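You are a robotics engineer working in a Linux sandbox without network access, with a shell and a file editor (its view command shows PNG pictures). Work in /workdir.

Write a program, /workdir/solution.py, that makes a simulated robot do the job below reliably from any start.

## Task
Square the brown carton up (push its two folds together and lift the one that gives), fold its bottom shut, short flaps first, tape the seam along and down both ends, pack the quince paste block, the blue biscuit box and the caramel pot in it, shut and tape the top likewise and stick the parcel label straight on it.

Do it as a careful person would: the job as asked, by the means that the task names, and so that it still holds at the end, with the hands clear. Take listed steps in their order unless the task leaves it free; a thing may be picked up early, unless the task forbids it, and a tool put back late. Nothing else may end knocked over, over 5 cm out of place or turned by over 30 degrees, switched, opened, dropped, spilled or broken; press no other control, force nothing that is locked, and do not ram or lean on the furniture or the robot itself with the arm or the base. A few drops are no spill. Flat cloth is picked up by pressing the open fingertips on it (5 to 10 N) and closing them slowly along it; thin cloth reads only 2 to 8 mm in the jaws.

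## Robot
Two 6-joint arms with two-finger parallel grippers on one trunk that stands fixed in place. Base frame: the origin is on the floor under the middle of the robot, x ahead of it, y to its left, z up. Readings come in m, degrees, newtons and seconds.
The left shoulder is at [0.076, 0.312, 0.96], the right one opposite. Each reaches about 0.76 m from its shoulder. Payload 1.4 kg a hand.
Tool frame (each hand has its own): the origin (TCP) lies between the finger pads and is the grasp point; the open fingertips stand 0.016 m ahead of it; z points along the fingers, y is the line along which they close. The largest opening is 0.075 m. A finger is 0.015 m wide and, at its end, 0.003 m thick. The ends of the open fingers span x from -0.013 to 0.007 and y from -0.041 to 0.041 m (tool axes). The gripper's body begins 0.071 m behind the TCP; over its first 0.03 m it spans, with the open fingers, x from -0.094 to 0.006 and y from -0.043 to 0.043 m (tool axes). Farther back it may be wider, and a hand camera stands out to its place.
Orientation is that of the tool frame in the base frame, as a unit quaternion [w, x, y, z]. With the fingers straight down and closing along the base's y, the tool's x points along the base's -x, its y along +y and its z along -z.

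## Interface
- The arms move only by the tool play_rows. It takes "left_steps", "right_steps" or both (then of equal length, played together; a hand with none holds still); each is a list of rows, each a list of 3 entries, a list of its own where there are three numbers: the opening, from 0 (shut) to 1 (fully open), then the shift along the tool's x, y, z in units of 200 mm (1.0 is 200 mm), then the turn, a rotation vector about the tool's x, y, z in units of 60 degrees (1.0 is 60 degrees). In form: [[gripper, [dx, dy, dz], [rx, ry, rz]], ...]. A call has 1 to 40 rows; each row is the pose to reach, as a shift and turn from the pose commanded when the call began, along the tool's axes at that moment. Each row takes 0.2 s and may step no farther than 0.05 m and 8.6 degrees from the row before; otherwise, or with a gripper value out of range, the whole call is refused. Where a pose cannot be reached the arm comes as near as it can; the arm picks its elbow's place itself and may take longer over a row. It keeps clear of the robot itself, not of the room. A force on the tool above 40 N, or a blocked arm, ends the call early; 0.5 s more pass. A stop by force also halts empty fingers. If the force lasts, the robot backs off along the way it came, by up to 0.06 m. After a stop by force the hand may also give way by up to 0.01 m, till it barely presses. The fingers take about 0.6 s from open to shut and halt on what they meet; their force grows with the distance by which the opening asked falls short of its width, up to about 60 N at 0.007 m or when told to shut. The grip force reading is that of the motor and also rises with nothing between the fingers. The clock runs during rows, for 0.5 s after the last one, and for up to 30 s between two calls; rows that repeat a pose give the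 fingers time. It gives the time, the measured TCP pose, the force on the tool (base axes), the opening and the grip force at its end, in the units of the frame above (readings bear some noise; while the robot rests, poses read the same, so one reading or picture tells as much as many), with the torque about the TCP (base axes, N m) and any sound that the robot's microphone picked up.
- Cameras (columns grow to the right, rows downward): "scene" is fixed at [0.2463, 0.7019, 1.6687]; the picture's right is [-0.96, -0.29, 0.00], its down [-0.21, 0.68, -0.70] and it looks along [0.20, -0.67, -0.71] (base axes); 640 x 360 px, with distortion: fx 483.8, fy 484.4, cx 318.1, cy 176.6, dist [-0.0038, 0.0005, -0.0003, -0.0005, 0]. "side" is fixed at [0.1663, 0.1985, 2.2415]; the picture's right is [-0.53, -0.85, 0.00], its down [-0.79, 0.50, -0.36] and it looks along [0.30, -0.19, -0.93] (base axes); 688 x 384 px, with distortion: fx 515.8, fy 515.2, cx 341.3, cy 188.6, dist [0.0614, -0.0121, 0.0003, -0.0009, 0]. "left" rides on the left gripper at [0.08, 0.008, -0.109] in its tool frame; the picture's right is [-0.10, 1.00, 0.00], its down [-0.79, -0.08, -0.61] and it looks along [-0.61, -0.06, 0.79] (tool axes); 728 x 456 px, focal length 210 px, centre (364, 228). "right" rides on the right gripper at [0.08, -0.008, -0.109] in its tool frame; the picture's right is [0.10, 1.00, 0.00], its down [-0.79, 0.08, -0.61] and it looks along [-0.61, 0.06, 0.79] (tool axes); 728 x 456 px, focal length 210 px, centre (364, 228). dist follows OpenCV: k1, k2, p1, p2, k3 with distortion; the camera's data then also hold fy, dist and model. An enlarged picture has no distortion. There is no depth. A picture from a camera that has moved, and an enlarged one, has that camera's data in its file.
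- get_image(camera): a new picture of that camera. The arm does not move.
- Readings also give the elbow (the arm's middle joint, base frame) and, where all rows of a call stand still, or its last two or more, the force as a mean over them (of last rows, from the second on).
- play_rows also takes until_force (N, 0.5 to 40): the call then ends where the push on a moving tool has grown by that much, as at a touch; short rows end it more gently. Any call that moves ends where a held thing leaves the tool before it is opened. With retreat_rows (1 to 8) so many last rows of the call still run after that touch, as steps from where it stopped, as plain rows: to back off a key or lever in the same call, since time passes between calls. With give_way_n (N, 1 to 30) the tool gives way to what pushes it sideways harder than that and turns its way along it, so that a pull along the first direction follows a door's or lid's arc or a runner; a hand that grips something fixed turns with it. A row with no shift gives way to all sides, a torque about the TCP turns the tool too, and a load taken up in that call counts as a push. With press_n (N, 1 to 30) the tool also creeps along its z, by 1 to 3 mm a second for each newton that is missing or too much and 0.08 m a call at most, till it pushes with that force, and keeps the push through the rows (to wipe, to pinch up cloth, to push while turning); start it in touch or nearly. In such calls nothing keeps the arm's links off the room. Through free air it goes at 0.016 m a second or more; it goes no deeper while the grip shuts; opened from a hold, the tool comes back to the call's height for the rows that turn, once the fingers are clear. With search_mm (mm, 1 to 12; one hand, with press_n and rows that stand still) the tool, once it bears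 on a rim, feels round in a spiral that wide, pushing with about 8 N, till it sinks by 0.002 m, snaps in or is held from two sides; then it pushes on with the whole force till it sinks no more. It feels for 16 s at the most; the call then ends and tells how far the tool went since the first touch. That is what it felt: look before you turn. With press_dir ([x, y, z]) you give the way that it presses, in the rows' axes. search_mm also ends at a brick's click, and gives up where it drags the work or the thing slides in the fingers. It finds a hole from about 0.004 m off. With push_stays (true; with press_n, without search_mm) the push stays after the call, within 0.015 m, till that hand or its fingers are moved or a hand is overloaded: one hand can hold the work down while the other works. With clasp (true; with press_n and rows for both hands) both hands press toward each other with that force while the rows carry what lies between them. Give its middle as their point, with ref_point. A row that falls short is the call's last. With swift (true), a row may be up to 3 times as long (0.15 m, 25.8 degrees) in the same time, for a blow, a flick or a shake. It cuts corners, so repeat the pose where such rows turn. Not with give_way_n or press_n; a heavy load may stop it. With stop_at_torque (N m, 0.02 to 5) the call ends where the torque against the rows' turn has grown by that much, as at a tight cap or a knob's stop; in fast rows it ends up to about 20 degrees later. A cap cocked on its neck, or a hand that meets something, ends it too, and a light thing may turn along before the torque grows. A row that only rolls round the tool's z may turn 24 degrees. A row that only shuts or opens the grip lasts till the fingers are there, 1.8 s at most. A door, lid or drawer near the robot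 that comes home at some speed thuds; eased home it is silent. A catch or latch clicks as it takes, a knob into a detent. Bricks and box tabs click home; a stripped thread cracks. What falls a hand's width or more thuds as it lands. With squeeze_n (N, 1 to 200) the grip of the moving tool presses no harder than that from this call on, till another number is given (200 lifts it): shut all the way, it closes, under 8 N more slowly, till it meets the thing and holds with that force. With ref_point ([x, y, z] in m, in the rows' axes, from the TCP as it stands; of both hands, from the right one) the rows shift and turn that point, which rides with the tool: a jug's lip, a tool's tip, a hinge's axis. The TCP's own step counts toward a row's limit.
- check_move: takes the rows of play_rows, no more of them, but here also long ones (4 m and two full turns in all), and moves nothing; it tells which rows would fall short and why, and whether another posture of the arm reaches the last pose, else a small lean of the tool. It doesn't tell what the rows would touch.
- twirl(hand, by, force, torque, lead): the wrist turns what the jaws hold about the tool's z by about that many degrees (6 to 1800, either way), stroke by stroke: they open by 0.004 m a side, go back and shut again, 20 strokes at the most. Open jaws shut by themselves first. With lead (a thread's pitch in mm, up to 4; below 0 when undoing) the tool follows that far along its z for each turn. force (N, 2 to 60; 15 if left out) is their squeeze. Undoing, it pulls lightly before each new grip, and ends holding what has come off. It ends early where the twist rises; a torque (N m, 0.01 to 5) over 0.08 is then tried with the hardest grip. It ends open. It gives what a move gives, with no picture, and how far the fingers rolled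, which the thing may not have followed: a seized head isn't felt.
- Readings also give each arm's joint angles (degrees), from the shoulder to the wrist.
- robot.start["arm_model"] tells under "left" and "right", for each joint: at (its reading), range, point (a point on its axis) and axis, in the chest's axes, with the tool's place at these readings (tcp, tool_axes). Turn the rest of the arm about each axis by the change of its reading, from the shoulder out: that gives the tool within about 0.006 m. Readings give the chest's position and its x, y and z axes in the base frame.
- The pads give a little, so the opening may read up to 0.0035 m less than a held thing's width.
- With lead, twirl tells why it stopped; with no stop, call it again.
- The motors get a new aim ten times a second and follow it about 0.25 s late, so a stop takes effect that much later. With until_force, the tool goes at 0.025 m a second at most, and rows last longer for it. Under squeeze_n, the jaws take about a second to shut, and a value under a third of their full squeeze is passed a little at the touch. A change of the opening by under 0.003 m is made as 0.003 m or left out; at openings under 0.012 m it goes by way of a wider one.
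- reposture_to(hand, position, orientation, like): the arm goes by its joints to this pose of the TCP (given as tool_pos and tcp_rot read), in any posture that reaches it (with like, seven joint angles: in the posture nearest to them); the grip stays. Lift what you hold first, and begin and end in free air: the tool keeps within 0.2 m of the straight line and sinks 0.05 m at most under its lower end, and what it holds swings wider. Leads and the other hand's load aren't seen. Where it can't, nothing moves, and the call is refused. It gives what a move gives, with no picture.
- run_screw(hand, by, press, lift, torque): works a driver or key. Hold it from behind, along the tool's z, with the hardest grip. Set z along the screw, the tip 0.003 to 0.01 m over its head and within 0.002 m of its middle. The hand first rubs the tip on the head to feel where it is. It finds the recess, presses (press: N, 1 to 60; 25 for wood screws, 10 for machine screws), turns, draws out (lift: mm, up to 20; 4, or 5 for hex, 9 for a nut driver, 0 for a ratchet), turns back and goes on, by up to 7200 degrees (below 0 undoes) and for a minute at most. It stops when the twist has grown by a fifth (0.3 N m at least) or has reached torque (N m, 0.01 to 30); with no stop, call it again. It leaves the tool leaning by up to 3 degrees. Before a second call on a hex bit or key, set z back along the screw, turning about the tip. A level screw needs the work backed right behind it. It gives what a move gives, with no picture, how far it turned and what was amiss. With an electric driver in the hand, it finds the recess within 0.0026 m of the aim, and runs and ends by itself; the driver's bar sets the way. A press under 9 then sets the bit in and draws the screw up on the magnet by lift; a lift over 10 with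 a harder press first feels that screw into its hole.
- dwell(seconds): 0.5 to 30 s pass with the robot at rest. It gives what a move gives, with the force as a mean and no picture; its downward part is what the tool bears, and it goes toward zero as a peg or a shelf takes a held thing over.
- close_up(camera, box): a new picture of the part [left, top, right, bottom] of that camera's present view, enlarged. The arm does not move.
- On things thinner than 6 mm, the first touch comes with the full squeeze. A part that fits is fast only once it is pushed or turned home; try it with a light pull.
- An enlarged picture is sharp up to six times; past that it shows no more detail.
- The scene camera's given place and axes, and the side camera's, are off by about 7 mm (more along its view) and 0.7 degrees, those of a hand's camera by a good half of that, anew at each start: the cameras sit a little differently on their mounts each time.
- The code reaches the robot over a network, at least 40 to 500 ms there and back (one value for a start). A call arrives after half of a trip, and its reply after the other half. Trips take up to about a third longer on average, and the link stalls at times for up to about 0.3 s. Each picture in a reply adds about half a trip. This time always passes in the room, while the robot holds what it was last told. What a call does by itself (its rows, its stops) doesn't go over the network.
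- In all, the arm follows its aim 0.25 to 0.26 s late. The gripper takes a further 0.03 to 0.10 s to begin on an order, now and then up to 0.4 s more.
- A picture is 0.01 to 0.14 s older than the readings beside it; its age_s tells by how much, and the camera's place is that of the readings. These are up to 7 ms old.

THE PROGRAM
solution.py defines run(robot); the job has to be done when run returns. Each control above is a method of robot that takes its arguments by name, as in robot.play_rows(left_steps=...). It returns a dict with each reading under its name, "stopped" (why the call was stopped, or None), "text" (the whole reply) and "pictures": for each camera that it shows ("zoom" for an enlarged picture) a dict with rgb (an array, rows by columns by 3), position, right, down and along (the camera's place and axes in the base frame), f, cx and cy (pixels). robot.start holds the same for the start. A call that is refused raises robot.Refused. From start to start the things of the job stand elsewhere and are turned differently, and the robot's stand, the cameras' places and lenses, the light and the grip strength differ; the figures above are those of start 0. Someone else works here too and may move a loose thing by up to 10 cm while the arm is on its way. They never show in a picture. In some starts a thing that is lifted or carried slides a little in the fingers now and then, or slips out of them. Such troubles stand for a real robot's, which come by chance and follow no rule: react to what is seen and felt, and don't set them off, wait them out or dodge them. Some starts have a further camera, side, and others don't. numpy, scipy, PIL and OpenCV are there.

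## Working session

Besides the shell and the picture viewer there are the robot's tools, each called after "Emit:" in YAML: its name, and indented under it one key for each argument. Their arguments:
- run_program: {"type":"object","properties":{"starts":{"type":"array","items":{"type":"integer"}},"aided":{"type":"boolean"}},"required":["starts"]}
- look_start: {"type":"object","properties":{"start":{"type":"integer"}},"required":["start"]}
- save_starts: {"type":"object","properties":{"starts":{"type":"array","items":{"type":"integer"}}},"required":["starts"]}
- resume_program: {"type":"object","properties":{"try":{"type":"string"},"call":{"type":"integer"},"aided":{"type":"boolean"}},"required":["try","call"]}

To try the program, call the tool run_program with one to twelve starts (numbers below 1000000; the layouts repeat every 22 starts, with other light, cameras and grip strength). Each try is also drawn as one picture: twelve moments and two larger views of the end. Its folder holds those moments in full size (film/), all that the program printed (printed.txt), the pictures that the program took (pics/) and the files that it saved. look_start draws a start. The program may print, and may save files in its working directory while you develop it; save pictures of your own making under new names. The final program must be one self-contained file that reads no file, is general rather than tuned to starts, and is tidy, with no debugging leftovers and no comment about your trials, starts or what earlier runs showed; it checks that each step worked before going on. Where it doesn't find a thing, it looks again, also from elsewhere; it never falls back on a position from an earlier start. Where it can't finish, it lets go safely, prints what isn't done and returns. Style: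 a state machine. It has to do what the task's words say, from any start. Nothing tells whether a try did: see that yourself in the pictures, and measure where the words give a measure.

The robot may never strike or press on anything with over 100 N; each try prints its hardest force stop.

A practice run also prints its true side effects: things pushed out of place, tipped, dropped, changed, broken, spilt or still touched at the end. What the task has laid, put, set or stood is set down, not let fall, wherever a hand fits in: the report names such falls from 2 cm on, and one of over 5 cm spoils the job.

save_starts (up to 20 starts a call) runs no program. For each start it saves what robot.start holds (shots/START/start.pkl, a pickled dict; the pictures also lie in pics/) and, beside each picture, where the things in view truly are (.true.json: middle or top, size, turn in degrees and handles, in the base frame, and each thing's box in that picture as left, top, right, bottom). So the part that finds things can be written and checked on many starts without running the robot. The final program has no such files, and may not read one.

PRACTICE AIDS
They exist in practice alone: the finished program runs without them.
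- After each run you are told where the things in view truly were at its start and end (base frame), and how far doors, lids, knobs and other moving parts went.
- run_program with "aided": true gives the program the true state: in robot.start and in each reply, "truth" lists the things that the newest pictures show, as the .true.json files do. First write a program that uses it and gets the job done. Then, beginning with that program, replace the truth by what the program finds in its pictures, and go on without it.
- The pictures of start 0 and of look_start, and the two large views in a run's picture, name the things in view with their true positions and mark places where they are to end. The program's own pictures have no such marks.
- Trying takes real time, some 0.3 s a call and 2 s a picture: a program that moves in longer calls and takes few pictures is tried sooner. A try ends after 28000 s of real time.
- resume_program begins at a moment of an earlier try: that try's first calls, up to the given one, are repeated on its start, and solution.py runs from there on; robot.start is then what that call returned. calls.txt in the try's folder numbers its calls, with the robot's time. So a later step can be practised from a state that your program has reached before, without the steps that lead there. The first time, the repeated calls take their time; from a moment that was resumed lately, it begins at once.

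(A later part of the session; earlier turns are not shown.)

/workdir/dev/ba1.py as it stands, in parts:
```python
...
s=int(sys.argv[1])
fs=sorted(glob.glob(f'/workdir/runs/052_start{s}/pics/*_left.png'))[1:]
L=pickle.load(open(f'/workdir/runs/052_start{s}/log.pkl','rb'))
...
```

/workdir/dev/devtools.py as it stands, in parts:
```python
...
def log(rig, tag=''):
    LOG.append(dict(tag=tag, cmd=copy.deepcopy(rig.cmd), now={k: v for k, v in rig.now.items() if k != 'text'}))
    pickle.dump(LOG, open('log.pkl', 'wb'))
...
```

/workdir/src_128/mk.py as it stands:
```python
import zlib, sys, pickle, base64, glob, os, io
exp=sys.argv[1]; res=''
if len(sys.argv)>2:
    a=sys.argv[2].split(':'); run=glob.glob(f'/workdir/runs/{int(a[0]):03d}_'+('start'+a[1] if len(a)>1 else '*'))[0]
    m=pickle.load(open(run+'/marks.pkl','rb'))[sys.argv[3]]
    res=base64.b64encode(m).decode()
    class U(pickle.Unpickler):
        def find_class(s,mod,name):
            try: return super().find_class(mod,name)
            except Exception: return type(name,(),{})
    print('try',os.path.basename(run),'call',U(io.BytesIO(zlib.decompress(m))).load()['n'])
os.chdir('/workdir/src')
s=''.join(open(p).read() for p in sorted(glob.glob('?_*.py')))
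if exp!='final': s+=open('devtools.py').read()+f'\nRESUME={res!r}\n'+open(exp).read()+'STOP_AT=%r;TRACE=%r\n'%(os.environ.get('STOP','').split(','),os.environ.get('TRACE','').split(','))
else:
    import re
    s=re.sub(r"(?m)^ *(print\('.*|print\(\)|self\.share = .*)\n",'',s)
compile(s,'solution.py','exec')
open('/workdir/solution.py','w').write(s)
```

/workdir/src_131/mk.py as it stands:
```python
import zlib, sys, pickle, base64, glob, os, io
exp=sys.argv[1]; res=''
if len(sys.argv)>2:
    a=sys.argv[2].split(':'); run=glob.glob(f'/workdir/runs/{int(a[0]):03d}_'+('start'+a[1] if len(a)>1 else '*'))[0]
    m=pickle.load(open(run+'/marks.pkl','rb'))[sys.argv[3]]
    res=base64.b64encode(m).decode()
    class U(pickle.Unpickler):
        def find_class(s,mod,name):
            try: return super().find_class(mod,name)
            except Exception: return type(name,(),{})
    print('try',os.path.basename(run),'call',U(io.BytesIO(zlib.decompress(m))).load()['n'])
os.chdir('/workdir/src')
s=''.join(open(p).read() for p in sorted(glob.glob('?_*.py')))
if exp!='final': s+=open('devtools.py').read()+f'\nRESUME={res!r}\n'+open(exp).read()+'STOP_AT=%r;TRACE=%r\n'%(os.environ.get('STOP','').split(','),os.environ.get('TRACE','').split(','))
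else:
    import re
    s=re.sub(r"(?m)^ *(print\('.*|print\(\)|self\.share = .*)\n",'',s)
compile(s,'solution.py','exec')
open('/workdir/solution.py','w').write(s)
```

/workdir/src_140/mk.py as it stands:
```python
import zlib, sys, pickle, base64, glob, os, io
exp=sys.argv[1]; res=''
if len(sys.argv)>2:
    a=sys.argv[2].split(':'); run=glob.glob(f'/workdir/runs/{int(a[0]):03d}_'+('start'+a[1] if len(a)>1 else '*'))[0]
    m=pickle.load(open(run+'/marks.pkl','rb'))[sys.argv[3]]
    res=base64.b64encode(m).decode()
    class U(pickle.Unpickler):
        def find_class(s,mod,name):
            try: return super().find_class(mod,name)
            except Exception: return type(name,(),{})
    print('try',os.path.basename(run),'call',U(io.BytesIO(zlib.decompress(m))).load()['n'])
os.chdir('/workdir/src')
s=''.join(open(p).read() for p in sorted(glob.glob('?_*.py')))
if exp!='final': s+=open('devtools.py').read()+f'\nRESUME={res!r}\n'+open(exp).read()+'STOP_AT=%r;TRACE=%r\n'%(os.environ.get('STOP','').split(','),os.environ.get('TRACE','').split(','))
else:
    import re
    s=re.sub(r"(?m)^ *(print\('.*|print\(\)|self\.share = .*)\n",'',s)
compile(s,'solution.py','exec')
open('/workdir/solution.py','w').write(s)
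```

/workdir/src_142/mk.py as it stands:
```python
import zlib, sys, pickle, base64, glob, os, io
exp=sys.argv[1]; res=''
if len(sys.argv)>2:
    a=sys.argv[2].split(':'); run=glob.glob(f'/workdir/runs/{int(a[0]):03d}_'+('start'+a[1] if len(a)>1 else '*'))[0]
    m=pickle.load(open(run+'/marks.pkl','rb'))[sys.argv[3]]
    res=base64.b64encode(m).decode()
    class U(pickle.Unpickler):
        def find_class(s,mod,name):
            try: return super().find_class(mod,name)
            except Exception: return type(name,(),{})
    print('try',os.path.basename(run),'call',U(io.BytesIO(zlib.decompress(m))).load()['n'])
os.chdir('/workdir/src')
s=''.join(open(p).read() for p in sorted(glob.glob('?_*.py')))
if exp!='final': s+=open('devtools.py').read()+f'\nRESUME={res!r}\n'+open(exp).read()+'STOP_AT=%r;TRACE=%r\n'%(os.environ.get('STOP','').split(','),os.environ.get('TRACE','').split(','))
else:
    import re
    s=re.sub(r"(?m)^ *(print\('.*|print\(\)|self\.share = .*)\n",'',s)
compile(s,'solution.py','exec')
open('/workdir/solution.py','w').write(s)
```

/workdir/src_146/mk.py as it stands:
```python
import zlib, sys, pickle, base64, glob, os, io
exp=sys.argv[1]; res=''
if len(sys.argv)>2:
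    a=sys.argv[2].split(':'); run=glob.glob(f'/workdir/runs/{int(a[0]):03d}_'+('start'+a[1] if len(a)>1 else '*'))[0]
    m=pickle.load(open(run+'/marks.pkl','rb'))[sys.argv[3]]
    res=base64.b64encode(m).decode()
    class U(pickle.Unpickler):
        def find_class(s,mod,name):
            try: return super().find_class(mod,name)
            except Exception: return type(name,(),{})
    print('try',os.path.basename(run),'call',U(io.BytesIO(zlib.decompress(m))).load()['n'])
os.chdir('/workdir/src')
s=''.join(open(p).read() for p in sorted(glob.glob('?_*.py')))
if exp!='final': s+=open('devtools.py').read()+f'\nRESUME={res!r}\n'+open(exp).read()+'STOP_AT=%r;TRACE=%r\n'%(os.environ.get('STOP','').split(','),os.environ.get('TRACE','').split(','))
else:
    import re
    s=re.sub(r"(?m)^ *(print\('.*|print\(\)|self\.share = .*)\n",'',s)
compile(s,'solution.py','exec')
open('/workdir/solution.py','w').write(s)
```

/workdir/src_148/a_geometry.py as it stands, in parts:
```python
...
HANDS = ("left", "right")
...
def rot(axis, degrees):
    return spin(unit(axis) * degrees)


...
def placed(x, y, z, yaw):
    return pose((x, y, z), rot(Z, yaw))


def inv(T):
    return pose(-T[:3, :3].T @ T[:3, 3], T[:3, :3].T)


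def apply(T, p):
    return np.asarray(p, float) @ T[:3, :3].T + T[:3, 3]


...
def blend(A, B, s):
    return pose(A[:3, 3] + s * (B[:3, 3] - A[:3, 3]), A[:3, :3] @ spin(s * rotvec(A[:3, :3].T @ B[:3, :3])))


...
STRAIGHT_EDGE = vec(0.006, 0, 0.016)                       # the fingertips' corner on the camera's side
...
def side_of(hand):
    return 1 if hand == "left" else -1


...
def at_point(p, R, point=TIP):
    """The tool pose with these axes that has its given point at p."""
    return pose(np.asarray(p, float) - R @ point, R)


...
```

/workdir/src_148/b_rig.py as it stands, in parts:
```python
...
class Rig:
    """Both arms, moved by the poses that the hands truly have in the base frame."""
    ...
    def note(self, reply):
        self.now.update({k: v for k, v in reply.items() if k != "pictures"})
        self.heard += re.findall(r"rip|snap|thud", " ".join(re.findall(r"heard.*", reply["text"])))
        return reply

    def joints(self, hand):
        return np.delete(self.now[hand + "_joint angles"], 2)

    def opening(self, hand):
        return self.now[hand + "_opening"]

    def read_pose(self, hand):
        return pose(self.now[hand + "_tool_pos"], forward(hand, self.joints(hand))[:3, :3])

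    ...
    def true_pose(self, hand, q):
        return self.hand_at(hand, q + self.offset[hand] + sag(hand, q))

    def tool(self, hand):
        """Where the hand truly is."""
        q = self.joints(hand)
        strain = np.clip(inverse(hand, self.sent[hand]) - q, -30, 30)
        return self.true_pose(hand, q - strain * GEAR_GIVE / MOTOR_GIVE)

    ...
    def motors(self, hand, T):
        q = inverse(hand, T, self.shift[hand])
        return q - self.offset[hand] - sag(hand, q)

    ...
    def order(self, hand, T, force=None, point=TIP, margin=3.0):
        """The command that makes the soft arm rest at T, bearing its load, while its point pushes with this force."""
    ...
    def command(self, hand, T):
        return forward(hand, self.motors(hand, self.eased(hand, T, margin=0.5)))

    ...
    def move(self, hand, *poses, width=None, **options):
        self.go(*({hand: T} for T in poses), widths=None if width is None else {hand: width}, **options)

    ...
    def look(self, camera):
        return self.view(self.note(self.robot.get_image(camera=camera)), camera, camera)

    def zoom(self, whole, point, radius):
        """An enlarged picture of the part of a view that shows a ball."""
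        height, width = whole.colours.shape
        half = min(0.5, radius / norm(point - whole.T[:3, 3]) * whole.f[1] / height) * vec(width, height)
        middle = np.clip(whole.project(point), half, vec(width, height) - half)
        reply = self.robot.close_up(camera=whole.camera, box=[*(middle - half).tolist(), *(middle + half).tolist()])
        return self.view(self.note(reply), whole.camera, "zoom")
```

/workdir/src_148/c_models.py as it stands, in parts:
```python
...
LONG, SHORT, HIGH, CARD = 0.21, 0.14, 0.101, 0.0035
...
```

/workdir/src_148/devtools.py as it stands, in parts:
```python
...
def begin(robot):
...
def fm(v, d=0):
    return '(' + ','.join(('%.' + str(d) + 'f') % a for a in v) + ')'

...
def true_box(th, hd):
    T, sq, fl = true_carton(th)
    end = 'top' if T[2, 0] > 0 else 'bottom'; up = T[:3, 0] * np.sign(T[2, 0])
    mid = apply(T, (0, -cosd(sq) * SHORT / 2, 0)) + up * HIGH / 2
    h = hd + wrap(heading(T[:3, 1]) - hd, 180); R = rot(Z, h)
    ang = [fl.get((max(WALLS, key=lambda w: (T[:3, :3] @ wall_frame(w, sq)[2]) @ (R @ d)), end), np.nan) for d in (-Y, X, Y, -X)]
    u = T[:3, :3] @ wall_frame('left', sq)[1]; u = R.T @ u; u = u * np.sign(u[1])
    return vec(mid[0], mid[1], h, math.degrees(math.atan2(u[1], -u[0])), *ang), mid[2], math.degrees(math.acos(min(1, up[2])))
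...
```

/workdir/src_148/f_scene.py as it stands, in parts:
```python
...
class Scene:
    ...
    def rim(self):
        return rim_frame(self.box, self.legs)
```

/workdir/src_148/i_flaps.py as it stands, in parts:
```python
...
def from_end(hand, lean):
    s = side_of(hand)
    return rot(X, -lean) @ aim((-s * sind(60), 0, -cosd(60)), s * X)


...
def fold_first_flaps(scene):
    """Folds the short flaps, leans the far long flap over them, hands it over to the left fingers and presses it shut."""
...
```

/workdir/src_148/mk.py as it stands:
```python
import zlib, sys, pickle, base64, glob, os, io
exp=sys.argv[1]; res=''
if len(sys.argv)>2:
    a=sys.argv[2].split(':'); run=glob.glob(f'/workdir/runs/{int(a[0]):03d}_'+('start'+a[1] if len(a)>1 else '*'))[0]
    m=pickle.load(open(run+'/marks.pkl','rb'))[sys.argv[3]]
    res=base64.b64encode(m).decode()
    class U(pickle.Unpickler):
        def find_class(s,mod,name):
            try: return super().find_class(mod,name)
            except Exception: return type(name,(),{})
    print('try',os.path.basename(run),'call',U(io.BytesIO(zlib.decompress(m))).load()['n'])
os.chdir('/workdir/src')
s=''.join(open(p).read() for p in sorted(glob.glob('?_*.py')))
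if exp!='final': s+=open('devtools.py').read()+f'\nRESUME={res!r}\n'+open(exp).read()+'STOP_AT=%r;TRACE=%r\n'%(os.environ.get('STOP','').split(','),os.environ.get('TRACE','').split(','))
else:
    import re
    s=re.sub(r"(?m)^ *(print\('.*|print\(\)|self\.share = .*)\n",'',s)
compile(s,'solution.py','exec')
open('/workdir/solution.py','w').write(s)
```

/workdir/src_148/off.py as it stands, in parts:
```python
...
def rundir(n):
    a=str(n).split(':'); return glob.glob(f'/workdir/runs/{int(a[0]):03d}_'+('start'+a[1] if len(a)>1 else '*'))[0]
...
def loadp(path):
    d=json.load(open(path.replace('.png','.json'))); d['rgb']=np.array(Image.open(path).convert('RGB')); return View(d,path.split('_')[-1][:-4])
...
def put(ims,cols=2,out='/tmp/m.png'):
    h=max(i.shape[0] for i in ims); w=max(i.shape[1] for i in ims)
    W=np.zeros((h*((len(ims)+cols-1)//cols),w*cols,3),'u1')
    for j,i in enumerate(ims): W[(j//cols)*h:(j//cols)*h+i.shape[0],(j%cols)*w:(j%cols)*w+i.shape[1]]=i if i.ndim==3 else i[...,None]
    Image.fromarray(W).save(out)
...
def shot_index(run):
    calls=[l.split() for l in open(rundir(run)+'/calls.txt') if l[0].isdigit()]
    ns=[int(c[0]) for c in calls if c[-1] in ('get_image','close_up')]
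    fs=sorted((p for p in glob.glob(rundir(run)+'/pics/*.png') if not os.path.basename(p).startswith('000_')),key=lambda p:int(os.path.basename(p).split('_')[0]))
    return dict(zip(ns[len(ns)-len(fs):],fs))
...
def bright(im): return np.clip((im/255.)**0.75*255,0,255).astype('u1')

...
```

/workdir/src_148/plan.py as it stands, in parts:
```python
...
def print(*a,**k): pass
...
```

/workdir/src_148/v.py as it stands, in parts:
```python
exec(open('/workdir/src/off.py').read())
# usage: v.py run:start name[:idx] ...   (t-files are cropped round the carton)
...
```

Emit:
resume_program:
  try: "148_start214"
  call: 393
  aided: true

```text
start 214: the program ran to its end; ended at 650 s after 3 calls; force stops 0; side effects: gal carton back is still touched; gal carton left top is still touched; gal carton right top is still touched; gal carton back top is still touched; picture: runs/151_start214/film.png
truly, at the start (base frame, m): brown carton middle [0.548, -0.193, 0.742], turned -99.0 degrees; quince paste block middle [0.43, 0.005, 0.758], turned -6.0 degrees; brown carton inside top [0.504, -0.186, 0.813], turned -99.0 degrees; blue biscuit box middle [0.61, 0.052, 0.761], turned -167.0 degrees; caramel pot middle [0.384, 0.144, 0.764], turned 163.0 degrees; parcel label middle [0.715, 0.01, 0.815], turned -90.0 degrees; brown carton left bottom flap middle [0.472, -0.146, 0.748], turned to 0.0 degrees (shut 90.0, open 0.0); brown carton front bottom flap middle [0.463, -0.18, 0.742], turned to 0.0 degrees (shut 90.0, open 0.0); brown carton back bottom flap middle [0.442, -0.318, 0.751], turned to 0.0 degrees (shut 90.0, open 0.0); brown carton right bottom flap middle [0.441, -0.353, 0.744], turned to -0.0 degrees (shut 90.0, open 0.0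); brown carton left wall middle [0.553, -0.158, 0.748], turned to 2.0 degrees (shut 90.0, open 0.0); brown carton back wall middle [0.527, -0.331, 0.751], turned to 178.0 degrees (shut 90.0, open 0.0); brown carton left top flap middle [0.635, -0.17, 0.748], turned to 0.0 degrees (shut 90.0, open 0.0); brown carton front top flap middle [0.633, -0.205, 0.742], turned to 0.0 degrees (shut 90.0, open 0.0)
truly, at the end (base frame, m): brown carton middle [0.355, 0.015, 0.792], turned 89.0 degrees; quince paste block middle [0.428, 0.034, 0.806], turned -90.0 degrees; brown carton inside top [0.426, 0.014, 0.748], turned 89.0 degrees; blue biscuit box middle [0.428, 0.044, 0.768], turned 90.0 degrees; caramel pot middle [0.429, -0.052, 0.771], turned -78.0 degrees; parcel label middle [0.715, 0.01, 0.815], turned -90.0 degrees; brown carton left top flap middle [0.426, -0.057, 0.835], turned to 96.1 degrees (shut 90.0, open 0.0); brown carton right top flap middle [0.427, 0.086, 0.837], turned to 94.1 degrees (shut 90.0, open 0.0); brown carton back top flap middle [0.475, 0.014, 0.87], turned to 40.8 degrees (shut 90.0, open 0.0); brown carton back wall middle [0.498, 0.014, 0.792], turned to 90.4 degrees (shut 90.0, open 0.0); brown carton left wall middle [0.426, -0.092, 0.792], turned to 89.6 degrees (shut 90.0, open 0.0); brown carton right wall middle [0.428, 0.121, 0.792], turned to 89.6 degrees (shut 90.0, open 0.0); brown carton left bottom flap middle [0.426, -0.057, 0.745], turned to 89.8 degrees (shut 90.0, open 0.0); brown carton right bottom flap middle [0.427, 0.086, 0.745], turned to 89.8 degrees (shut 90.0, open 0.0); brown carton back bottom flap middle [0.463, 0.014, 0.742], turned to 90.1 degrees (shut 90.0, open 0.0); brown carton front top flap middle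 [0.35, 0.015, 0.878], turned to -7.2 degrees (shut 90.0, open 0.0)
truly, parts that move: brown carton left bottom flap turns from 90 (shut) to 0 (open) degrees: 0 at the start, 0 to 117.9 on the way, 89.8 at the end; brown carton front bottom flap turns from 90 (shut) to 0 (open) degrees: 0 at the start, -0.7 to 90.4 on the way, 90.1 at the end; brown carton back bottom flap turns from 90 (shut) to 0 (open) degrees: 0 at the start, -12.4 to 90.4 on the way, 90.1 at the end; brown carton right bottom flap turns from 90 (shut) to 0 (open) degrees: -0 at the start, -0 to 117.8 on the way, 89.8 at the end; brown carton left wall turns from 90 (shut) to 0 (open) degrees: 2 at the start, 2 to 135 on the way, 89.6 at the end; brown carton back wall turns from 90 (shut) to 0 (open) degrees: 178 at the start, 45 to 178 on the way, 90.4 at the end; brown carton left top flap turns from 90 (shut) to 0 (open) degrees: 0 at the start, -71.5 to 117.6 on the way, 96.1 at the end; brown carton front top flap turns from 90 (shut) to 0 (open) degrees: 0 at the start, -21 to 3.5 on the way, -7.2 at the end
NOW (427,14,89,90,41,94,-7,96) tilt0 l(58,-66,3)o15 r(-60,-66,1)o17
```

```bash
cd /workdir/src; cat > /tmp/last.py <<'E'
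exec(open('/workdir/src/off.py').read())
fs=sorted(glob.glob(rundir(sys.argv[1])+'/pics/*.png'))[-int(sys.argv[2]):]
put([bright(cv2.resize(loadp(f).rgb,(600,360))) for f in fs],3)
E
python3 /tmp/last.py 151 3
```

```text
(no output)
```

View /tmp/m.png

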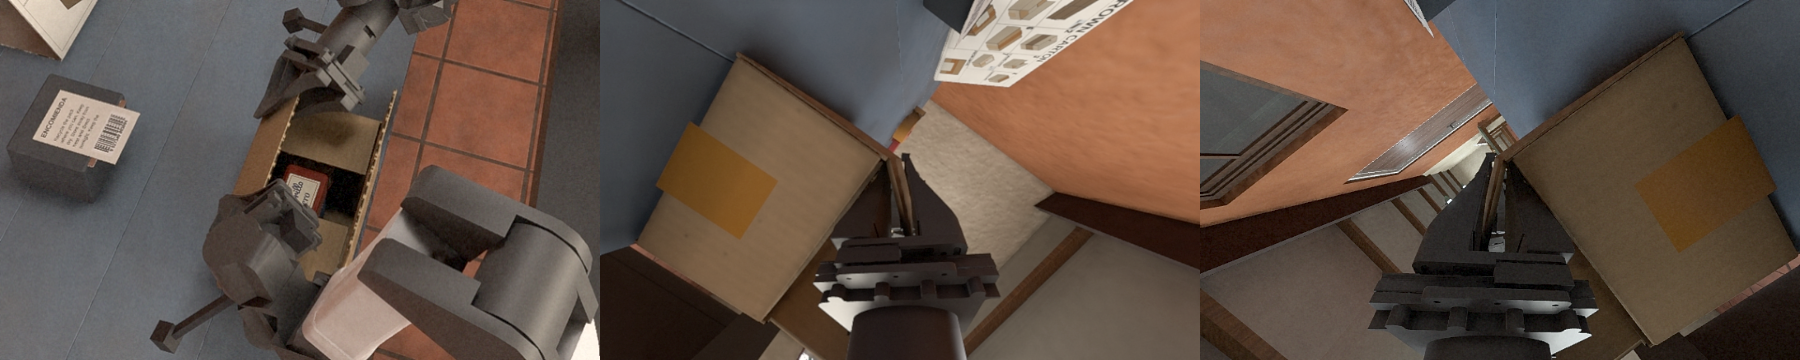

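```bash
cd /workdir/runs; python3 - <<'E'
import glob,os,re,collections
for d in sorted(glob.glob('1[0-9][0-9]_start*')):
    if os.path.exists(d+'/log.txt'):
        L=open(d+'/log.txt').read(); m=re.findall(r'MARK ([a-z_]+)',L)
        if 'label' in m and 'square' in m:
            c=collections.Counter(m); print(d,'A',c['first_flaps'],c['second_flap'],end=' | ')
print()
for d in sorted(glob.glob('1[0-9][0-9]_start*')):
    if not os.path.exists(d+'/log.txt'):
        C=[l.split() for l in open(d+'/calls.txt') if l[0].isdigit()]
        s=''.join({'play_rows':'p','dwell':'d','get_image':'i','close_up':'z','reposture_to':'r'}.get(c[-1],'?') for c in C)
        if len(s)>400: print(d[:3]+':'+d[9:],len(re.findall(r'zii+p{10,}d',s)),end=' ')
E
cd /workdir/src; cat > xs.py <<'E'
import builtins
def run(robot):
    scene,rig,extra=begin(robot)
    rig.note(robot.start)
    def now(tag):
        rig.robot.fresh={}; rig.zoom(scene.overview,scene.rim()[:3,3],0.2)
        t,z,tilt=true_box(rig.robot.fresh,scene.box[2]); F=inv(placed(t[0],t[1],z,t[2]))
        builtins.print(tag,fm(t*(1000,1000,1,1,1,1,1,1)),'tilt%.0f'%tilt,*[h[0]+fm(1000*apply(F@rig.tool(h),STRAIGHT_EDGE))+'o%.0f'%(1000*rig.opening(h)) for h in HANDS])
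    for h in HANDS: rig.sent[h],rig.cmd[h],rig.width[h]=rig.read_pose(h),rig.true_pose(h,rig.joints(h)),rig.opening(h)
    now('NOW'); rig.look('left'); rig.look('right')
E
python3 mk.py xs.py 150:214 first_flaps460
```

```text
100_start21 A 2 2 | 100_start22 A 2 2 | 100_start37 A 3 2 | 100_start48 A 2 2 | 100_start51 A 2 2 | 100_start61 A 2 2 | 100_start62 A 2 2 | 100_start78 A 2 2 | 100_start80 A 2 2 | 112_start45 A 2 2 | 112_start47 A 2 2 | 112_start49 A 2 2 | 112_start50 A 2 2 | 112_start54 A 2 2 | 112_start55 A 2 2 | 112_start60 A 2 2 | 112_start63 A 2 2 | 112_start64 A 2 2 | 112_start74 A 2 2 | 112_start90 A 2 2 | 112_start97 A 2 2 | 118_start112 A 2 2 | 118_start113 A 2 2 | 118_start114 A 2 2 | 118_start115 A 2 2 | 118_start116 A 2 2 | 118_start117 A 2 2 | 118_start118 A 2 2 | 118_start119 A 2 2 | 118_start122 A 2 3 | 118_start123 A 2 2 | 130_start128 A 2 2 | 130_start134 A 2 2 | 130_start136 A 2 2 | 130_start138 A 2 2 | 130_start139 A 2 2 | 130_start140 A 2 2 | 130_start141 A 2 2 | 130_start142 A 2 2 | 130_start143 A 2 2 | 130_start144 A 2 2 | 130_start145 A 2 2 | 132_start146 A 2 2 | 132_start147 A 2 2 | 132_start148 A 2 2 | 132_start149 A 2 2 | 132_start150 A 2 2 | 132_start151 A 2 2 | 132_start152 A 2 2 | 132_start153 A 2 2 | 132_start154 A 2 2 | 132_start155 A 2 2 | 132_start156 A 2 2 | 132_start157 A 2 2 | 140_start170 A 2 2 | 140_start171 A 2 2 | 140_start172 A 2 2 | 140_start173 A 2 2 | 140_start174 A 2 2 | 140_start175 A 2 2 | 140_start176 A 3 2 | 140_start179 A 2 2 | 140_start181 A 2 2 | 140_start182 A 2 2 | 140_start184 A 2 2 | 140_start185 A 2 2 | 150_start214 A 3 2 | 
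113:100 3 113:101 3 113:102 3 113:103 3 113:104 3 113:105 3 113:106 3 113:107 3 113:108 3 113:109 3 113:110 3 113:111 4 116:110 3 128:124 3 128:125 3 128:126 3 128:127 3 128:128 3 128:129 3 128:130 3 128:131 3 128:132 3 128:133 3 128:134 2 128:135 3 133:158 3 133:159 3 133:160 3 133:161 3 133:162 2 133:163 3 133:164 3 133:165 4 133:166 3 133:167 3 133:168 3 133:169 3 142:186 3 142:187 3 142:188 2 142:189 3 142:190 3 142:191 3 142:192 3 142:193 3 142:194 3 142:195 3 142:196 3 142:197 3 146:198 2 146:199 3 146:200 3 146:201 3 146:202 3 146:203 3 146:204 3 146:205 3 146:206 3 146:207 3 146:210 3 146:211 3 148:198 3 148:199 3 148:208 3 148:209 3 148:212 3 148:213 3 148:214 4 148:215 3 148:216 3 148:217 3 148:218 3 148:219 3 try 150_start214 call 460
```

Emit:
resume_program:
  try: "148_start214"
  call: 400
  aided: true

```text
start 214: the program ran to its end; ended at 663 s after 3 calls; force stops 0; side effects: gal carton back is still touched; gal carton back top is still touched; gal carton left top is still touched; picture: runs/152_start214/film.png
truly, at the start (base frame, m): brown carton middle [0.548, -0.193, 0.742], turned -99.0 degrees; quince paste block middle [0.43, 0.005, 0.758], turned -6.0 degrees; brown carton inside top [0.504, -0.186, 0.813], turned -99.0 degrees; blue biscuit box middle [0.61, 0.052, 0.761], turned -167.0 degrees; caramel pot middle [0.384, 0.144, 0.764], turned 163.0 degrees; parcel label middle [0.715, 0.01, 0.815], turned -90.0 degrees; brown carton left bottom flap middle [0.472, -0.146, 0.748], turned to 0.0 degrees (shut 90.0, open 0.0); brown carton front bottom flap middle [0.463, -0.18, 0.742], turned to 0.0 degrees (shut 90.0, open 0.0); brown carton back bottom flap middle [0.442, -0.318, 0.751], turned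 to 0.0 degrees (shut 90.0, open 0.0); brown carton right bottom flap middle [0.441, -0.353, 0.744], turned to -0.0 degrees (shut 90.0, open 0.0); brown carton left wall middle [0.553, -0.158, 0.748], turned to 2.0 degrees (shut 90.0, open 0.0); brown carton back wall middle [0.527, -0.331, 0.751], turned to 178.0 degrees (shut 90.0, open 0.0); brown carton left top flap middle [0.635, -0.17, 0.748], turned to 0.0 degrees (shut 90.0, open 0.0); brown carton front top flap middle [0.633, -0.205, 0.742], turned to 0.0 degrees (shut 90.0, open 0.0)
truly, at the end (base frame, m): brown carton middle [0.336, 0.024, 0.792], turned 92.0 degrees; quince paste block middle [0.408, 0.047, 0.806], turned -88.0 degrees; blue biscuit box middle [0.407, 0.057, 0.768], turned 92.0 degrees; parcel label middle [0.715, 0.01, 0.815], turned -90.0 degrees; brown carton back top flap middle [0.45, 0.029, 0.863], turned to 56.8 degrees (shut 90.0, open 0.0); brown carton left top flap middle [0.41, -0.044, 0.837], turned to 93.3 degrees (shut 90.0, open 0.0); brown carton right top flap middle [0.406, 0.098, 0.841], turned to 87.5 degrees (shut 90.0, open 0.0); brown carton back wall middle [0.48, 0.029, 0.792], turned to 90.4 degrees (shut 90.0, open 0.0); brown carton left wall middle [0.411, -0.08, 0.792], turned to 89.6 degrees (shut 90.0, open 0.0); brown carton front top flap middle [0.332, 0.024, 0.878], turned to -7.1 degrees (shut 90.0, open 0.0); brown carton left bottom flap middle [0.41, -0.044, 0.745], turned to 89.7 degrees (shut 90.0, open 0.0); brown carton back bottom flap middle [0.444, 0.028, 0.742], turned to 90.1 degrees (shut 90.0, open 0.0); brown carton right wall middle [0.405, 0.134, 0.792], turned to 89.6 degrees (shut 90.0, open 0.0); brown carton right bottom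 flap middle [0.406, 0.098, 0.745], turned to 89.7 degrees (shut 90.0, open 0.0); brown carton front bottom flap middle [0.372, 0.025, 0.742], turned to 90.1 degrees (shut 90.0, open 0.0); label feeder middle [0.741, 0.01, 0.777], turned -90.0 degrees
truly, parts that move: brown carton left bottom flap turns from 90 (shut) to 0 (open) degrees: 0 at the start, 0 to 89.8 on the way, 89.7 at the end; brown carton front bottom flap turns from 90 (shut) to 0 (open) degrees: 0 at the start, 0 to 90.1 on the way, 90.1 at the end; brown carton back bottom flap turns from 90 (shut) to 0 (open) degrees: 0 at the start, 0 to 90.1 on the way, 90.1 at the end; brown carton right bottom flap turns from 90 (shut) to 0 (open) degrees: -0 at the start, -0 to 89.8 on the way, 89.7 at the end; brown carton left wall turns from 90 (shut) to 0 (open) degrees: 2 at the start, 2 to 89.6 on the way, 89.6 at the end; brown carton back wall turns from 90 (shut) to 0 (open) degrees: 178 at the start, 90.4 to 178 on the way, 90.4 at the end; brown carton left top flap turns from 90 (shut) to 0 (open) degrees: 0 at the start, 0 to 96.3 on the way, 93.3 at the end; brown carton front top flap turns from 90 (shut) to 0 (open) degrees: 0 at the start, -7.2 to 0 on the way, -7.1 at the end
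NOW (408,27,92,90,57,88,-7,93) tilt0 l(16,-18,38)o22 r(-63,-68,5)o19
```

```bash
cd /workdir/src; python3 /tmp/last.py 152 3
```

```text
(no output)
```

View /tmp/m.png

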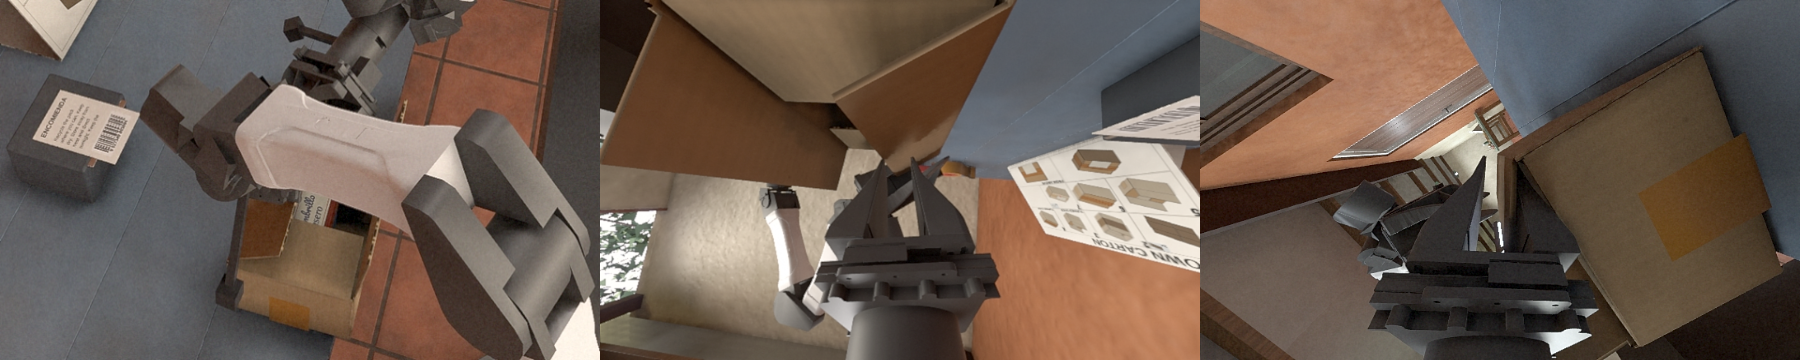

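```bash
cd /workdir/src; cat > xs.py <<'E'
import builtins
def run(robot):
    scene,rig,extra=begin(robot)
    rig.note(robot.start)
    scene.box[:3]=(0.421,0.012,89); W=scene.rim()
    def astride(hand, lean, up, x=0.06, force=0.0):
        p = -Y * (SHORT + CARD) / 2 + side_of(hand) * x * X + up * (rot(X, -lean) @ Z)
        return rig.order(hand, W @ at_point(p, from_end(hand, lean), STRAIGHT_EDGE), -force * Z)
    def now(tag,cam='left'):
        rig.robot.fresh={}; rig.zoom(scene.overview,scene.rim()[:3,3],0.2); rig.look(cam)
        t,z,tilt=true_box(rig.robot.fresh,scene.box[2]); F=inv(placed(t[0],t[1],z,t[2]))
        builtins.print(tag,fm(t*(1000,1000,1,1,1,1,1,1)),'tilt%.0f'%tilt,*[h[0]+fm(1000*apply(F@rig.tool(h),STRAIGHT_EDGE))+'o%.0f'%(1000*rig.opening(h))+fm((F@rig.tool(h))[:3,1],2)+fm(rig.now[h+'_wrist_force']) for h in HANDS])
    for h,T,w in (('left',astride('left',48,0,force=5),0.016),('right',astride('right',52,0.004,force=6),0)):
        rig.cmd[h],rig.sent[h],rig.width[h]=T,rig.command(h,T),w
    now('NOW')
    A,B,C=rig.cmd['left'],astride("left", 46, 0.022, 0.065), astride("left", 44, 0.04, 0.135)
    for T in (A,B,C): builtins.print(fm(rig.motors('left',T)),fm((inv(W)@T)[:3,1],2),fm((inv(W)@T)[:3,2],2))
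    for k,T in enumerate((A,blend(A,B,.5),B,blend(B,C,.33),blend(B,C,.66),C)):
        rig.move('left',T,width=0.02,step=0.01); now(k)
E
python3 mk.py xs.py 150:214 first_flaps460
```

```text
try 150_start214 call 460
```

Emit:
resume_program:
  try: "148_start214"
  call: 395
  aided: true

```text
start 214: the program ran to its end; ended at 661 s after 20 calls; force stops 0; side effects: gal carton back is still touched; gal carton back top is still touched; gal carton left top is still touched; picture: runs/153_start214/film.png
truly, at the start (base frame, m): brown carton middle [0.548, -0.193, 0.742], turned -99.0 degrees; quince paste block middle [0.43, 0.005, 0.758], turned -6.0 degrees; brown carton inside top [0.504, -0.186, 0.813], turned -99.0 degrees; blue biscuit box middle [0.61, 0.052, 0.761], turned -167.0 degrees; caramel pot middle [0.384, 0.144, 0.764], turned 163.0 degrees; parcel label middle [0.715, 0.01, 0.815], turned -90.0 degrees; brown carton left bottom flap middle [0.472, -0.146, 0.748], turned to 0.0 degrees (shut 90.0, open 0.0); brown carton front bottom flap middle [0.463, -0.18, 0.742], turned to 0.0 degrees (shut 90.0, open 0.0); brown carton back bottom flap middle [0.442, -0.318, 0.751], turned to 0.0 degrees (shut 90.0, open 0.0); brown carton right bottom flap middle [0.441, -0.353, 0.744], turned to -0.0 degrees (shut 90.0, open 0.0); brown carton left wall middle [0.553, -0.158, 0.748], turned to 2.0 degrees (shut 90.0, open 0.0); brown carton back wall middle [0.527, -0.331, 0.751], turned to 178.0 degrees (shut 90.0, open 0.0); brown carton left top flap middle [0.635, -0.17, 0.748], turned to 0.0 degrees (shut 90.0, open 0.0); brown carton front top flap middle [0.633, -0.205, 0.742], turned to 0.0 degrees (shut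 90.0, open 0.0)
truly, at the end (base frame, m): brown carton middle [0.339, 0.017, 0.792], turned 93.0 degrees; quince paste block middle [0.412, 0.04, 0.806], turned -87.0 degrees; blue biscuit box middle [0.41, 0.05, 0.768], turned 93.0 degrees; caramel pot middle [0.418, -0.046, 0.771], turned -75.0 degrees; parcel label middle [0.715, 0.01, 0.815], turned -90.0 degrees; brown carton left top flap middle [0.414, -0.051, 0.837], turned to 93.9 degrees (shut 90.0, open 0.0); brown carton back top flap middle [0.455, 0.023, 0.866], turned to 50.6 degrees (shut 90.0, open 0.0); brown carton back wall middle [0.483, 0.024, 0.792], turned to 90.4 degrees (shut 90.0, open 0.0); brown carton right top flap middle [0.408, 0.092, 0.841], turned to 87.0 degrees (shut 90.0, open 0.0); brown carton left wall middle [0.416, -0.086, 0.792], turned to 89.6 degrees (shut 90.0, open 0.0); brown carton right wall middle [0.406, 0.127, 0.792], turned to 89.6 degrees (shut 90.0, open 0.0); brown carton left bottom flap middle [0.414, -0.051, 0.745], turned to 89.8 degrees (shut 90.0, open 0.0); brown carton back bottom flap middle [0.447, 0.023, 0.742], turned to 90.1 degrees (shut 90.0, open 0.0); brown carton right bottom flap middle [0.408, 0.092, 0.745], turned to 89.7 degrees (shut 90.0, open 0.0); brown carton front top flap middle [0.335, 0.016, 0.878], turned to -7.2 degrees (shut 90.0, open 0.0); brown carton front bottom flap middle [0.375, 0.018, 0.742], turned to 90.1 degrees (shut 90.0, open 0.0)
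truly, parts that move: brown carton left bottom flap turns from 90 (shut) to 0 (open) degrees: 0 at the start, 0 to 89.8 on the way, 89.8 at the end; brown carton front bottom flap turns from 90 (shut) to 0 (open) degrees: 0 at the start, 0 to 90.1 on the way, 90.1 at the end; brown carton back bottom flap turns from 90 (shut) to 0 (open) degrees: 0 at the start, 0 to 90.1 on the way, 90.1 at the end; brown carton right bottom flap turns from 90 (shut) to 0 (open) degrees: -0 at the start, -0 to 89.8 on the way, 89.7 at the end; brown carton left wall turns from 90 (shut) to 0 (open) degrees: 2 at the start, 2 to 89.6 on the way, 89.6 at the end; brown carton back wall turns from 90 (shut) to 0 (open) degrees: 178 at the start, 90.4 to 178 on the way, 90.4 at the end; brown carton left top flap turns from 90 (shut) to 0 (open) degrees: 0 at the start, 0 to 96.3 on the way, 93.9 at the end; brown carton front top flap turns from 90 (shut) to 0 (open) degrees: 0 at the start, -7.2 to 0 on the way, -7.2 at the end
NOW (426,14,89,90,52,94,-7,94) tilt0 l(58,-68,6)o15(0.01,-0.66,0.75)(2,-1,5) r(-60,-66,4)o5(0.01,0.63,-0.77)(3,2,6)
(17,33,135,-43,45,-74) (-0.01,-0.78,0.62) (-0.84,-0.33,-0.44)
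(16,25,136,-44,43,-75) (-0.00,-0.70,0.72) (-0.87,-0.36,-0.35)
(4,17,138,-26,33,-87) (-0.00,-0.72,0.69) (-0.87,-0.35,-0.36)
0 (425,14,89,90,52,97,-7,94) tilt0 l(58,-69,6)o20(0.01,-0.66,0.75)(2,-1,4) r(-60,-66,3)o5(0.01,0.63,-0.77)(2,1,6)
1 (422,15,90,90,52,91,-7,94) tilt0 l(59,-68,11)o20(-0.01,-0.66,0.75)(3,-1,-2) r(-61,-66,3)o5(0.02,0.64,-0.77)(2,2,5)
2 (415,17,92,90,50,91,-7,94) tilt0 l(61,-68,10)o21(-0.03,-0.68,0.74)(-0,-2,-2) r(-61,-66,3)o6(0.03,0.64,-0.77)(2,1,7)
3 (411,20,93,90,50,87,-7,94) tilt0 l(74,-59,13)o21(-0.05,-0.71,0.70)(1,-1,-4) r(-61,-66,3)o6(0.03,0.65,-0.76)(0,2,6)
4 (411,20,93,90,50,87,-7,94) tilt0 l(97,-57,15)o21(-0.05,-0.73,0.68)(1,-2,-2) r(-61,-66,4)o6(0.03,0.64,-0.76)(1,1,6)
5 (411,20,93,90,51,87,-7,94) tilt0 l(125,-59,26)o21(-0.04,-0.72,0.70)(1,-0,0) r(-61,-66,4)o5(0.03,0.65,-0.76)(1,2,5)
```

```bash
cd /workdir/src; cat > /tmp/a.py <<'E'
exec(open('/workdir/src/off.py').read())
fs=sorted(glob.glob(rundir(153)+'/pics/*_left.png'))[-7:]
put([bright(loadp(f).rgb[60:360,150:600]) for f in fs],4)
E
python3 /tmp/a.py
```

```text
(no output)
```

View /tmp/m.png

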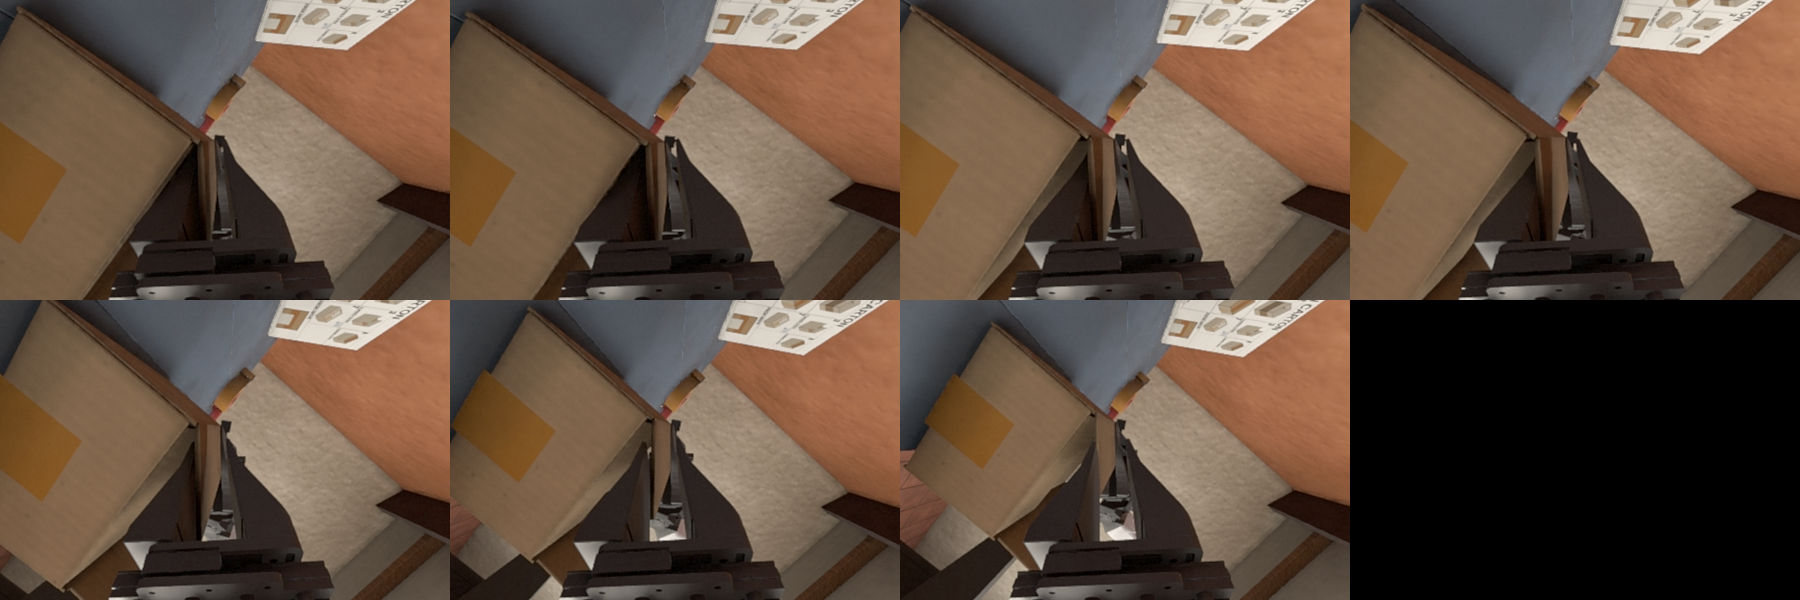

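```bash
cd /workdir/src; cat > xs.py <<'E'
import builtins
def run(robot):
    scene,rig,extra=begin(robot)
    rig.note(robot.start)
    scene.box[:3]=(0.421,0.012,89); scene.box[4]=0
    def now(tag):
        rig.robot.fresh={}; rig.zoom(scene.overview,scene.rim()[:3,3],0.2); rig.look('right')
        t,z,tilt=true_box(rig.robot.fresh,scene.box[2]); F=inv(placed(t[0],t[1],z,t[2]))
        builtins.print(tag,fm(t*(1000,1000,1,1,1,1,1,1)),'tilt%.0f'%tilt,*[h[0]+fm(1000*apply(F@rig.tool(h),STRAIGHT_EDGE))+'o%.0f'%(1000*rig.opening(h))+fm(rig.now[h+'_wrist_force']) for h in HANDS])
    globals()['fold_short_flaps']=lambda s:None
    _play=Rig.play; n=[392]
    def play(self,paths,widths=None,*a,**k):
        n[0]+=1
        if n[0]<=393:
            for h,p in paths.items(): rig.cmd[h],rig.sent[h],rig.width[h]=p[-1],rig.command(h,p[-1]),widths[h][-1]
        else: _play(self,paths,widths,*a,**k)
        now(n[0])
    Rig.play=play
    try: fold_first_flaps(scene)
    except Trouble as e: builtins.print(e)
E
python3 mk.py xs.py 150:214 first_flaps460
```

```text
try 150_start214 call 460
```

Emit:
resume_program:
  try: "148_start214"
  call: 393
  aided: true

```text
start 214: the program ran to its end; ended at 685 s after 39 calls; force stops 0; side effects: gal carton left top is still touched; gal carton back top is still touched; picture: runs/154_start214/film.png
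truly, at the start (base frame, m): brown carton middle [0.548, -0.193, 0.742], turned -99.0 degrees; quince paste block middle [0.43, 0.005, 0.758], turned -6.0 degrees; brown carton inside top [0.504, -0.186, 0.813], turned -99.0 degrees; blue biscuit box middle [0.61, 0.052, 0.761], turned -167.0 degrees; caramel pot middle [0.384, 0.144, 0.764], turned 163.0 degrees; parcel label middle [0.715, 0.01, 0.815], turned -90.0 degrees; brown carton left bottom flap middle [0.472, -0.146, 0.748], turned to 0.0 degrees (shut 90.0, open 0.0); brown carton front bottom flap middle [0.463, -0.18, 0.742], turned to 0.0 degrees (shut 90.0, open 0.0); brown carton back bottom flap middle [0.442, -0.318, 0.751], turned to 0.0 degrees (shut 90.0, open 0.0); brown carton right bottom flap middle [0.441, -0.353, 0.744], turned to -0.0 degrees (shut 90.0, open 0.0); brown carton left wall middle [0.553, -0.158, 0.748], turned to 2.0 degrees (shut 90.0, open 0.0); brown carton back wall middle [0.527, -0.331, 0.751], turned to 178.0 degrees (shut 90.0, open 0.0); brown carton left top flap middle [0.635, -0.17, 0.748], turned to 0.0 degrees (shut 90.0, open 0.0); brown carton front top flap middle [0.633, -0.205, 0.742], turned to 0.0 degrees (shut 90.0, open 0.0)
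truly, at the end (base frame, m): brown carton middle [0.308, -0.11, 0.78], turned 113.0 degrees; quince paste block middle [0.316, -0.067, 0.762], turned -66.0 degrees; blue biscuit box middle [0.355, -0.05, 0.772], turned 114.0 degrees; caramel pot middle [0.361, -0.147, 0.778], turned -53.0 degrees; parcel label middle [0.715, 0.01, 0.815], turned -90.0 degrees; brown carton left top flap middle [0.377, -0.144, 0.863], turned to 81.1 degrees (shut 90.0, open 0.0); brown carton back top flap middle [0.394, -0.049, 0.907], turned to 4.1 degrees (shut 90.0, open 0.0); brown carton left wall middle [0.41, -0.176, 0.82], turned to 89.6 degrees (shut 90.0, open 0.0); brown carton back wall middle [0.428, -0.048, 0.827], turned to 90.4 degrees (shut 90.0, open 0.0); brown carton left bottom flap middle [0.413, -0.144, 0.771], turned to 89.7 degrees (shut 90.0, open 0.0); brown carton back bottom flap middle [0.417, -0.063, 0.768], turned to 90.0 degrees (shut 90.0, open 0.0); brown carton right top flap middle [0.313, -0.009, 0.854], turned to 54.6 degrees (shut 90.0, open 0.0); brown carton front top flap middle [0.272, -0.112, 0.858], turned to -7.1 degrees (shut 90.0, open 0.0); brown carton front bottom flap middle [0.356, -0.095, 0.744], turned to 90.0 degrees (shut 90.0, open 0.0); brown carton right wall middle [0.326, 0.018, 0.787], turned to 89.6 degrees (shut 90.0, open 0.0); brown carton right bottom flap middle [0.357, -0.015, 0.749], turned to 89.7 degrees (shut 90.0, open 0.0)
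truly, parts that move: brown carton left bottom flap turns from 90 (shut) to 0 (open) degrees: 0 at the start, 0 to 89.8 on the way, 89.7 at the end; brown carton front bottom flap turns from 90 (shut) to 0 (open) degrees: 0 at the start, 0 to 90.1 on the way, 90 at the end; brown carton back bottom flap turns from 90 (shut) to 0 (open) degrees: 0 at the start, 0 to 90.1 on the way, 90 at the end; brown carton right bottom flap turns from 90 (shut) to 0 (open) degrees: -0 at the start, -0 to 89.8 on the way, 89.7 at the end; brown carton left wall turns from 90 (shut) to 0 (open) degrees: 2 at the start, 2 to 89.6 on the way, 89.6 at the end; brown carton back wall turns from 90 (shut) to 0 (open) degrees: 178 at the start, 90.4 to 178 on the way, 90.4 at the end; brown carton left top flap turns from 90 (shut) to 0 (open) degrees: 0 at the start, 0 to 96.3 on the way, 81.1 at the end; brown carton front top flap turns from 90 (shut) to 0 (open) degrees: 0 at the start, -7.2 to 0 on the way, -7.1 at the end
393 (427,14,89,90,41,94,-7,96) tilt0 l(57,-67,6)o15(2,-1,4) r(-59,-68,5)o17(0,-1,8)
394 (425,14,89,90,52,94,-7,94) tilt0 l(58,-68,6)o15(1,-2,4) r(-60,-66,3)o5(4,3,6)
395 (425,14,89,90,52,94,-7,94) tilt0 l(58,-68,6)o15(1,-1,5) r(-60,-66,3)o6(2,2,6)
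396 (409,24,92,90,50,87,-7,94) tilt0 l(122,-57,25)o21(0,-0,-1) r(-61,-66,3)o5(1,2,6)
397 (409,24,92,90,50,87,-7,94) tilt0 l(20,-31,52)o36(-2,1,-2) r(-61,-66,3)o5(1,2,7)
398 (409,24,92,90,50,87,-7,94) tilt0 l(15,-30,49)o36(-2,-0,0) r(-61,-66,3)o5(0,2,7)
399 (409,24,92,90,50,87,-7,94) tilt0 l(16,-30,48)o36(-1,1,-1) r(-61,-66,3)o5(1,2,7)
400 (409,24,92,90,50,87,-7,94) tilt0 l(15,-33,50)o36(-2,0,-1) r(-61,-66,3)o5(1,2,7)
401 (409,24,92,90,55,87,-7,94) tilt0 l(17,-34,36)o24(4,-1,10) r(-61,-66,3)o5(0,5,4)
402 (409,24,92,90,56,87,-7,94) tilt0 l(17,-33,34)o24(2,-2,7) r(-62,-70,9)o20(0,2,8)
403 (357,-67,106,87,7,68,-7,81) tilt21 l(107,-93,-3)o24(0,-0,1) r(-82,-64,45)o20(1,2,-6)
404 (349,-79,114,86,4,55,-7,81) tilt22 l(138,-95,-61)o30(-2,-0,-0) r(-80,-63,47)o21(-2,2,0)
405 (349,-79,114,86,4,55,-7,81) tilt22 l(77,-131,85)o36(3,-1,0) r(-80,-63,47)o21(-1,1,-0)
```

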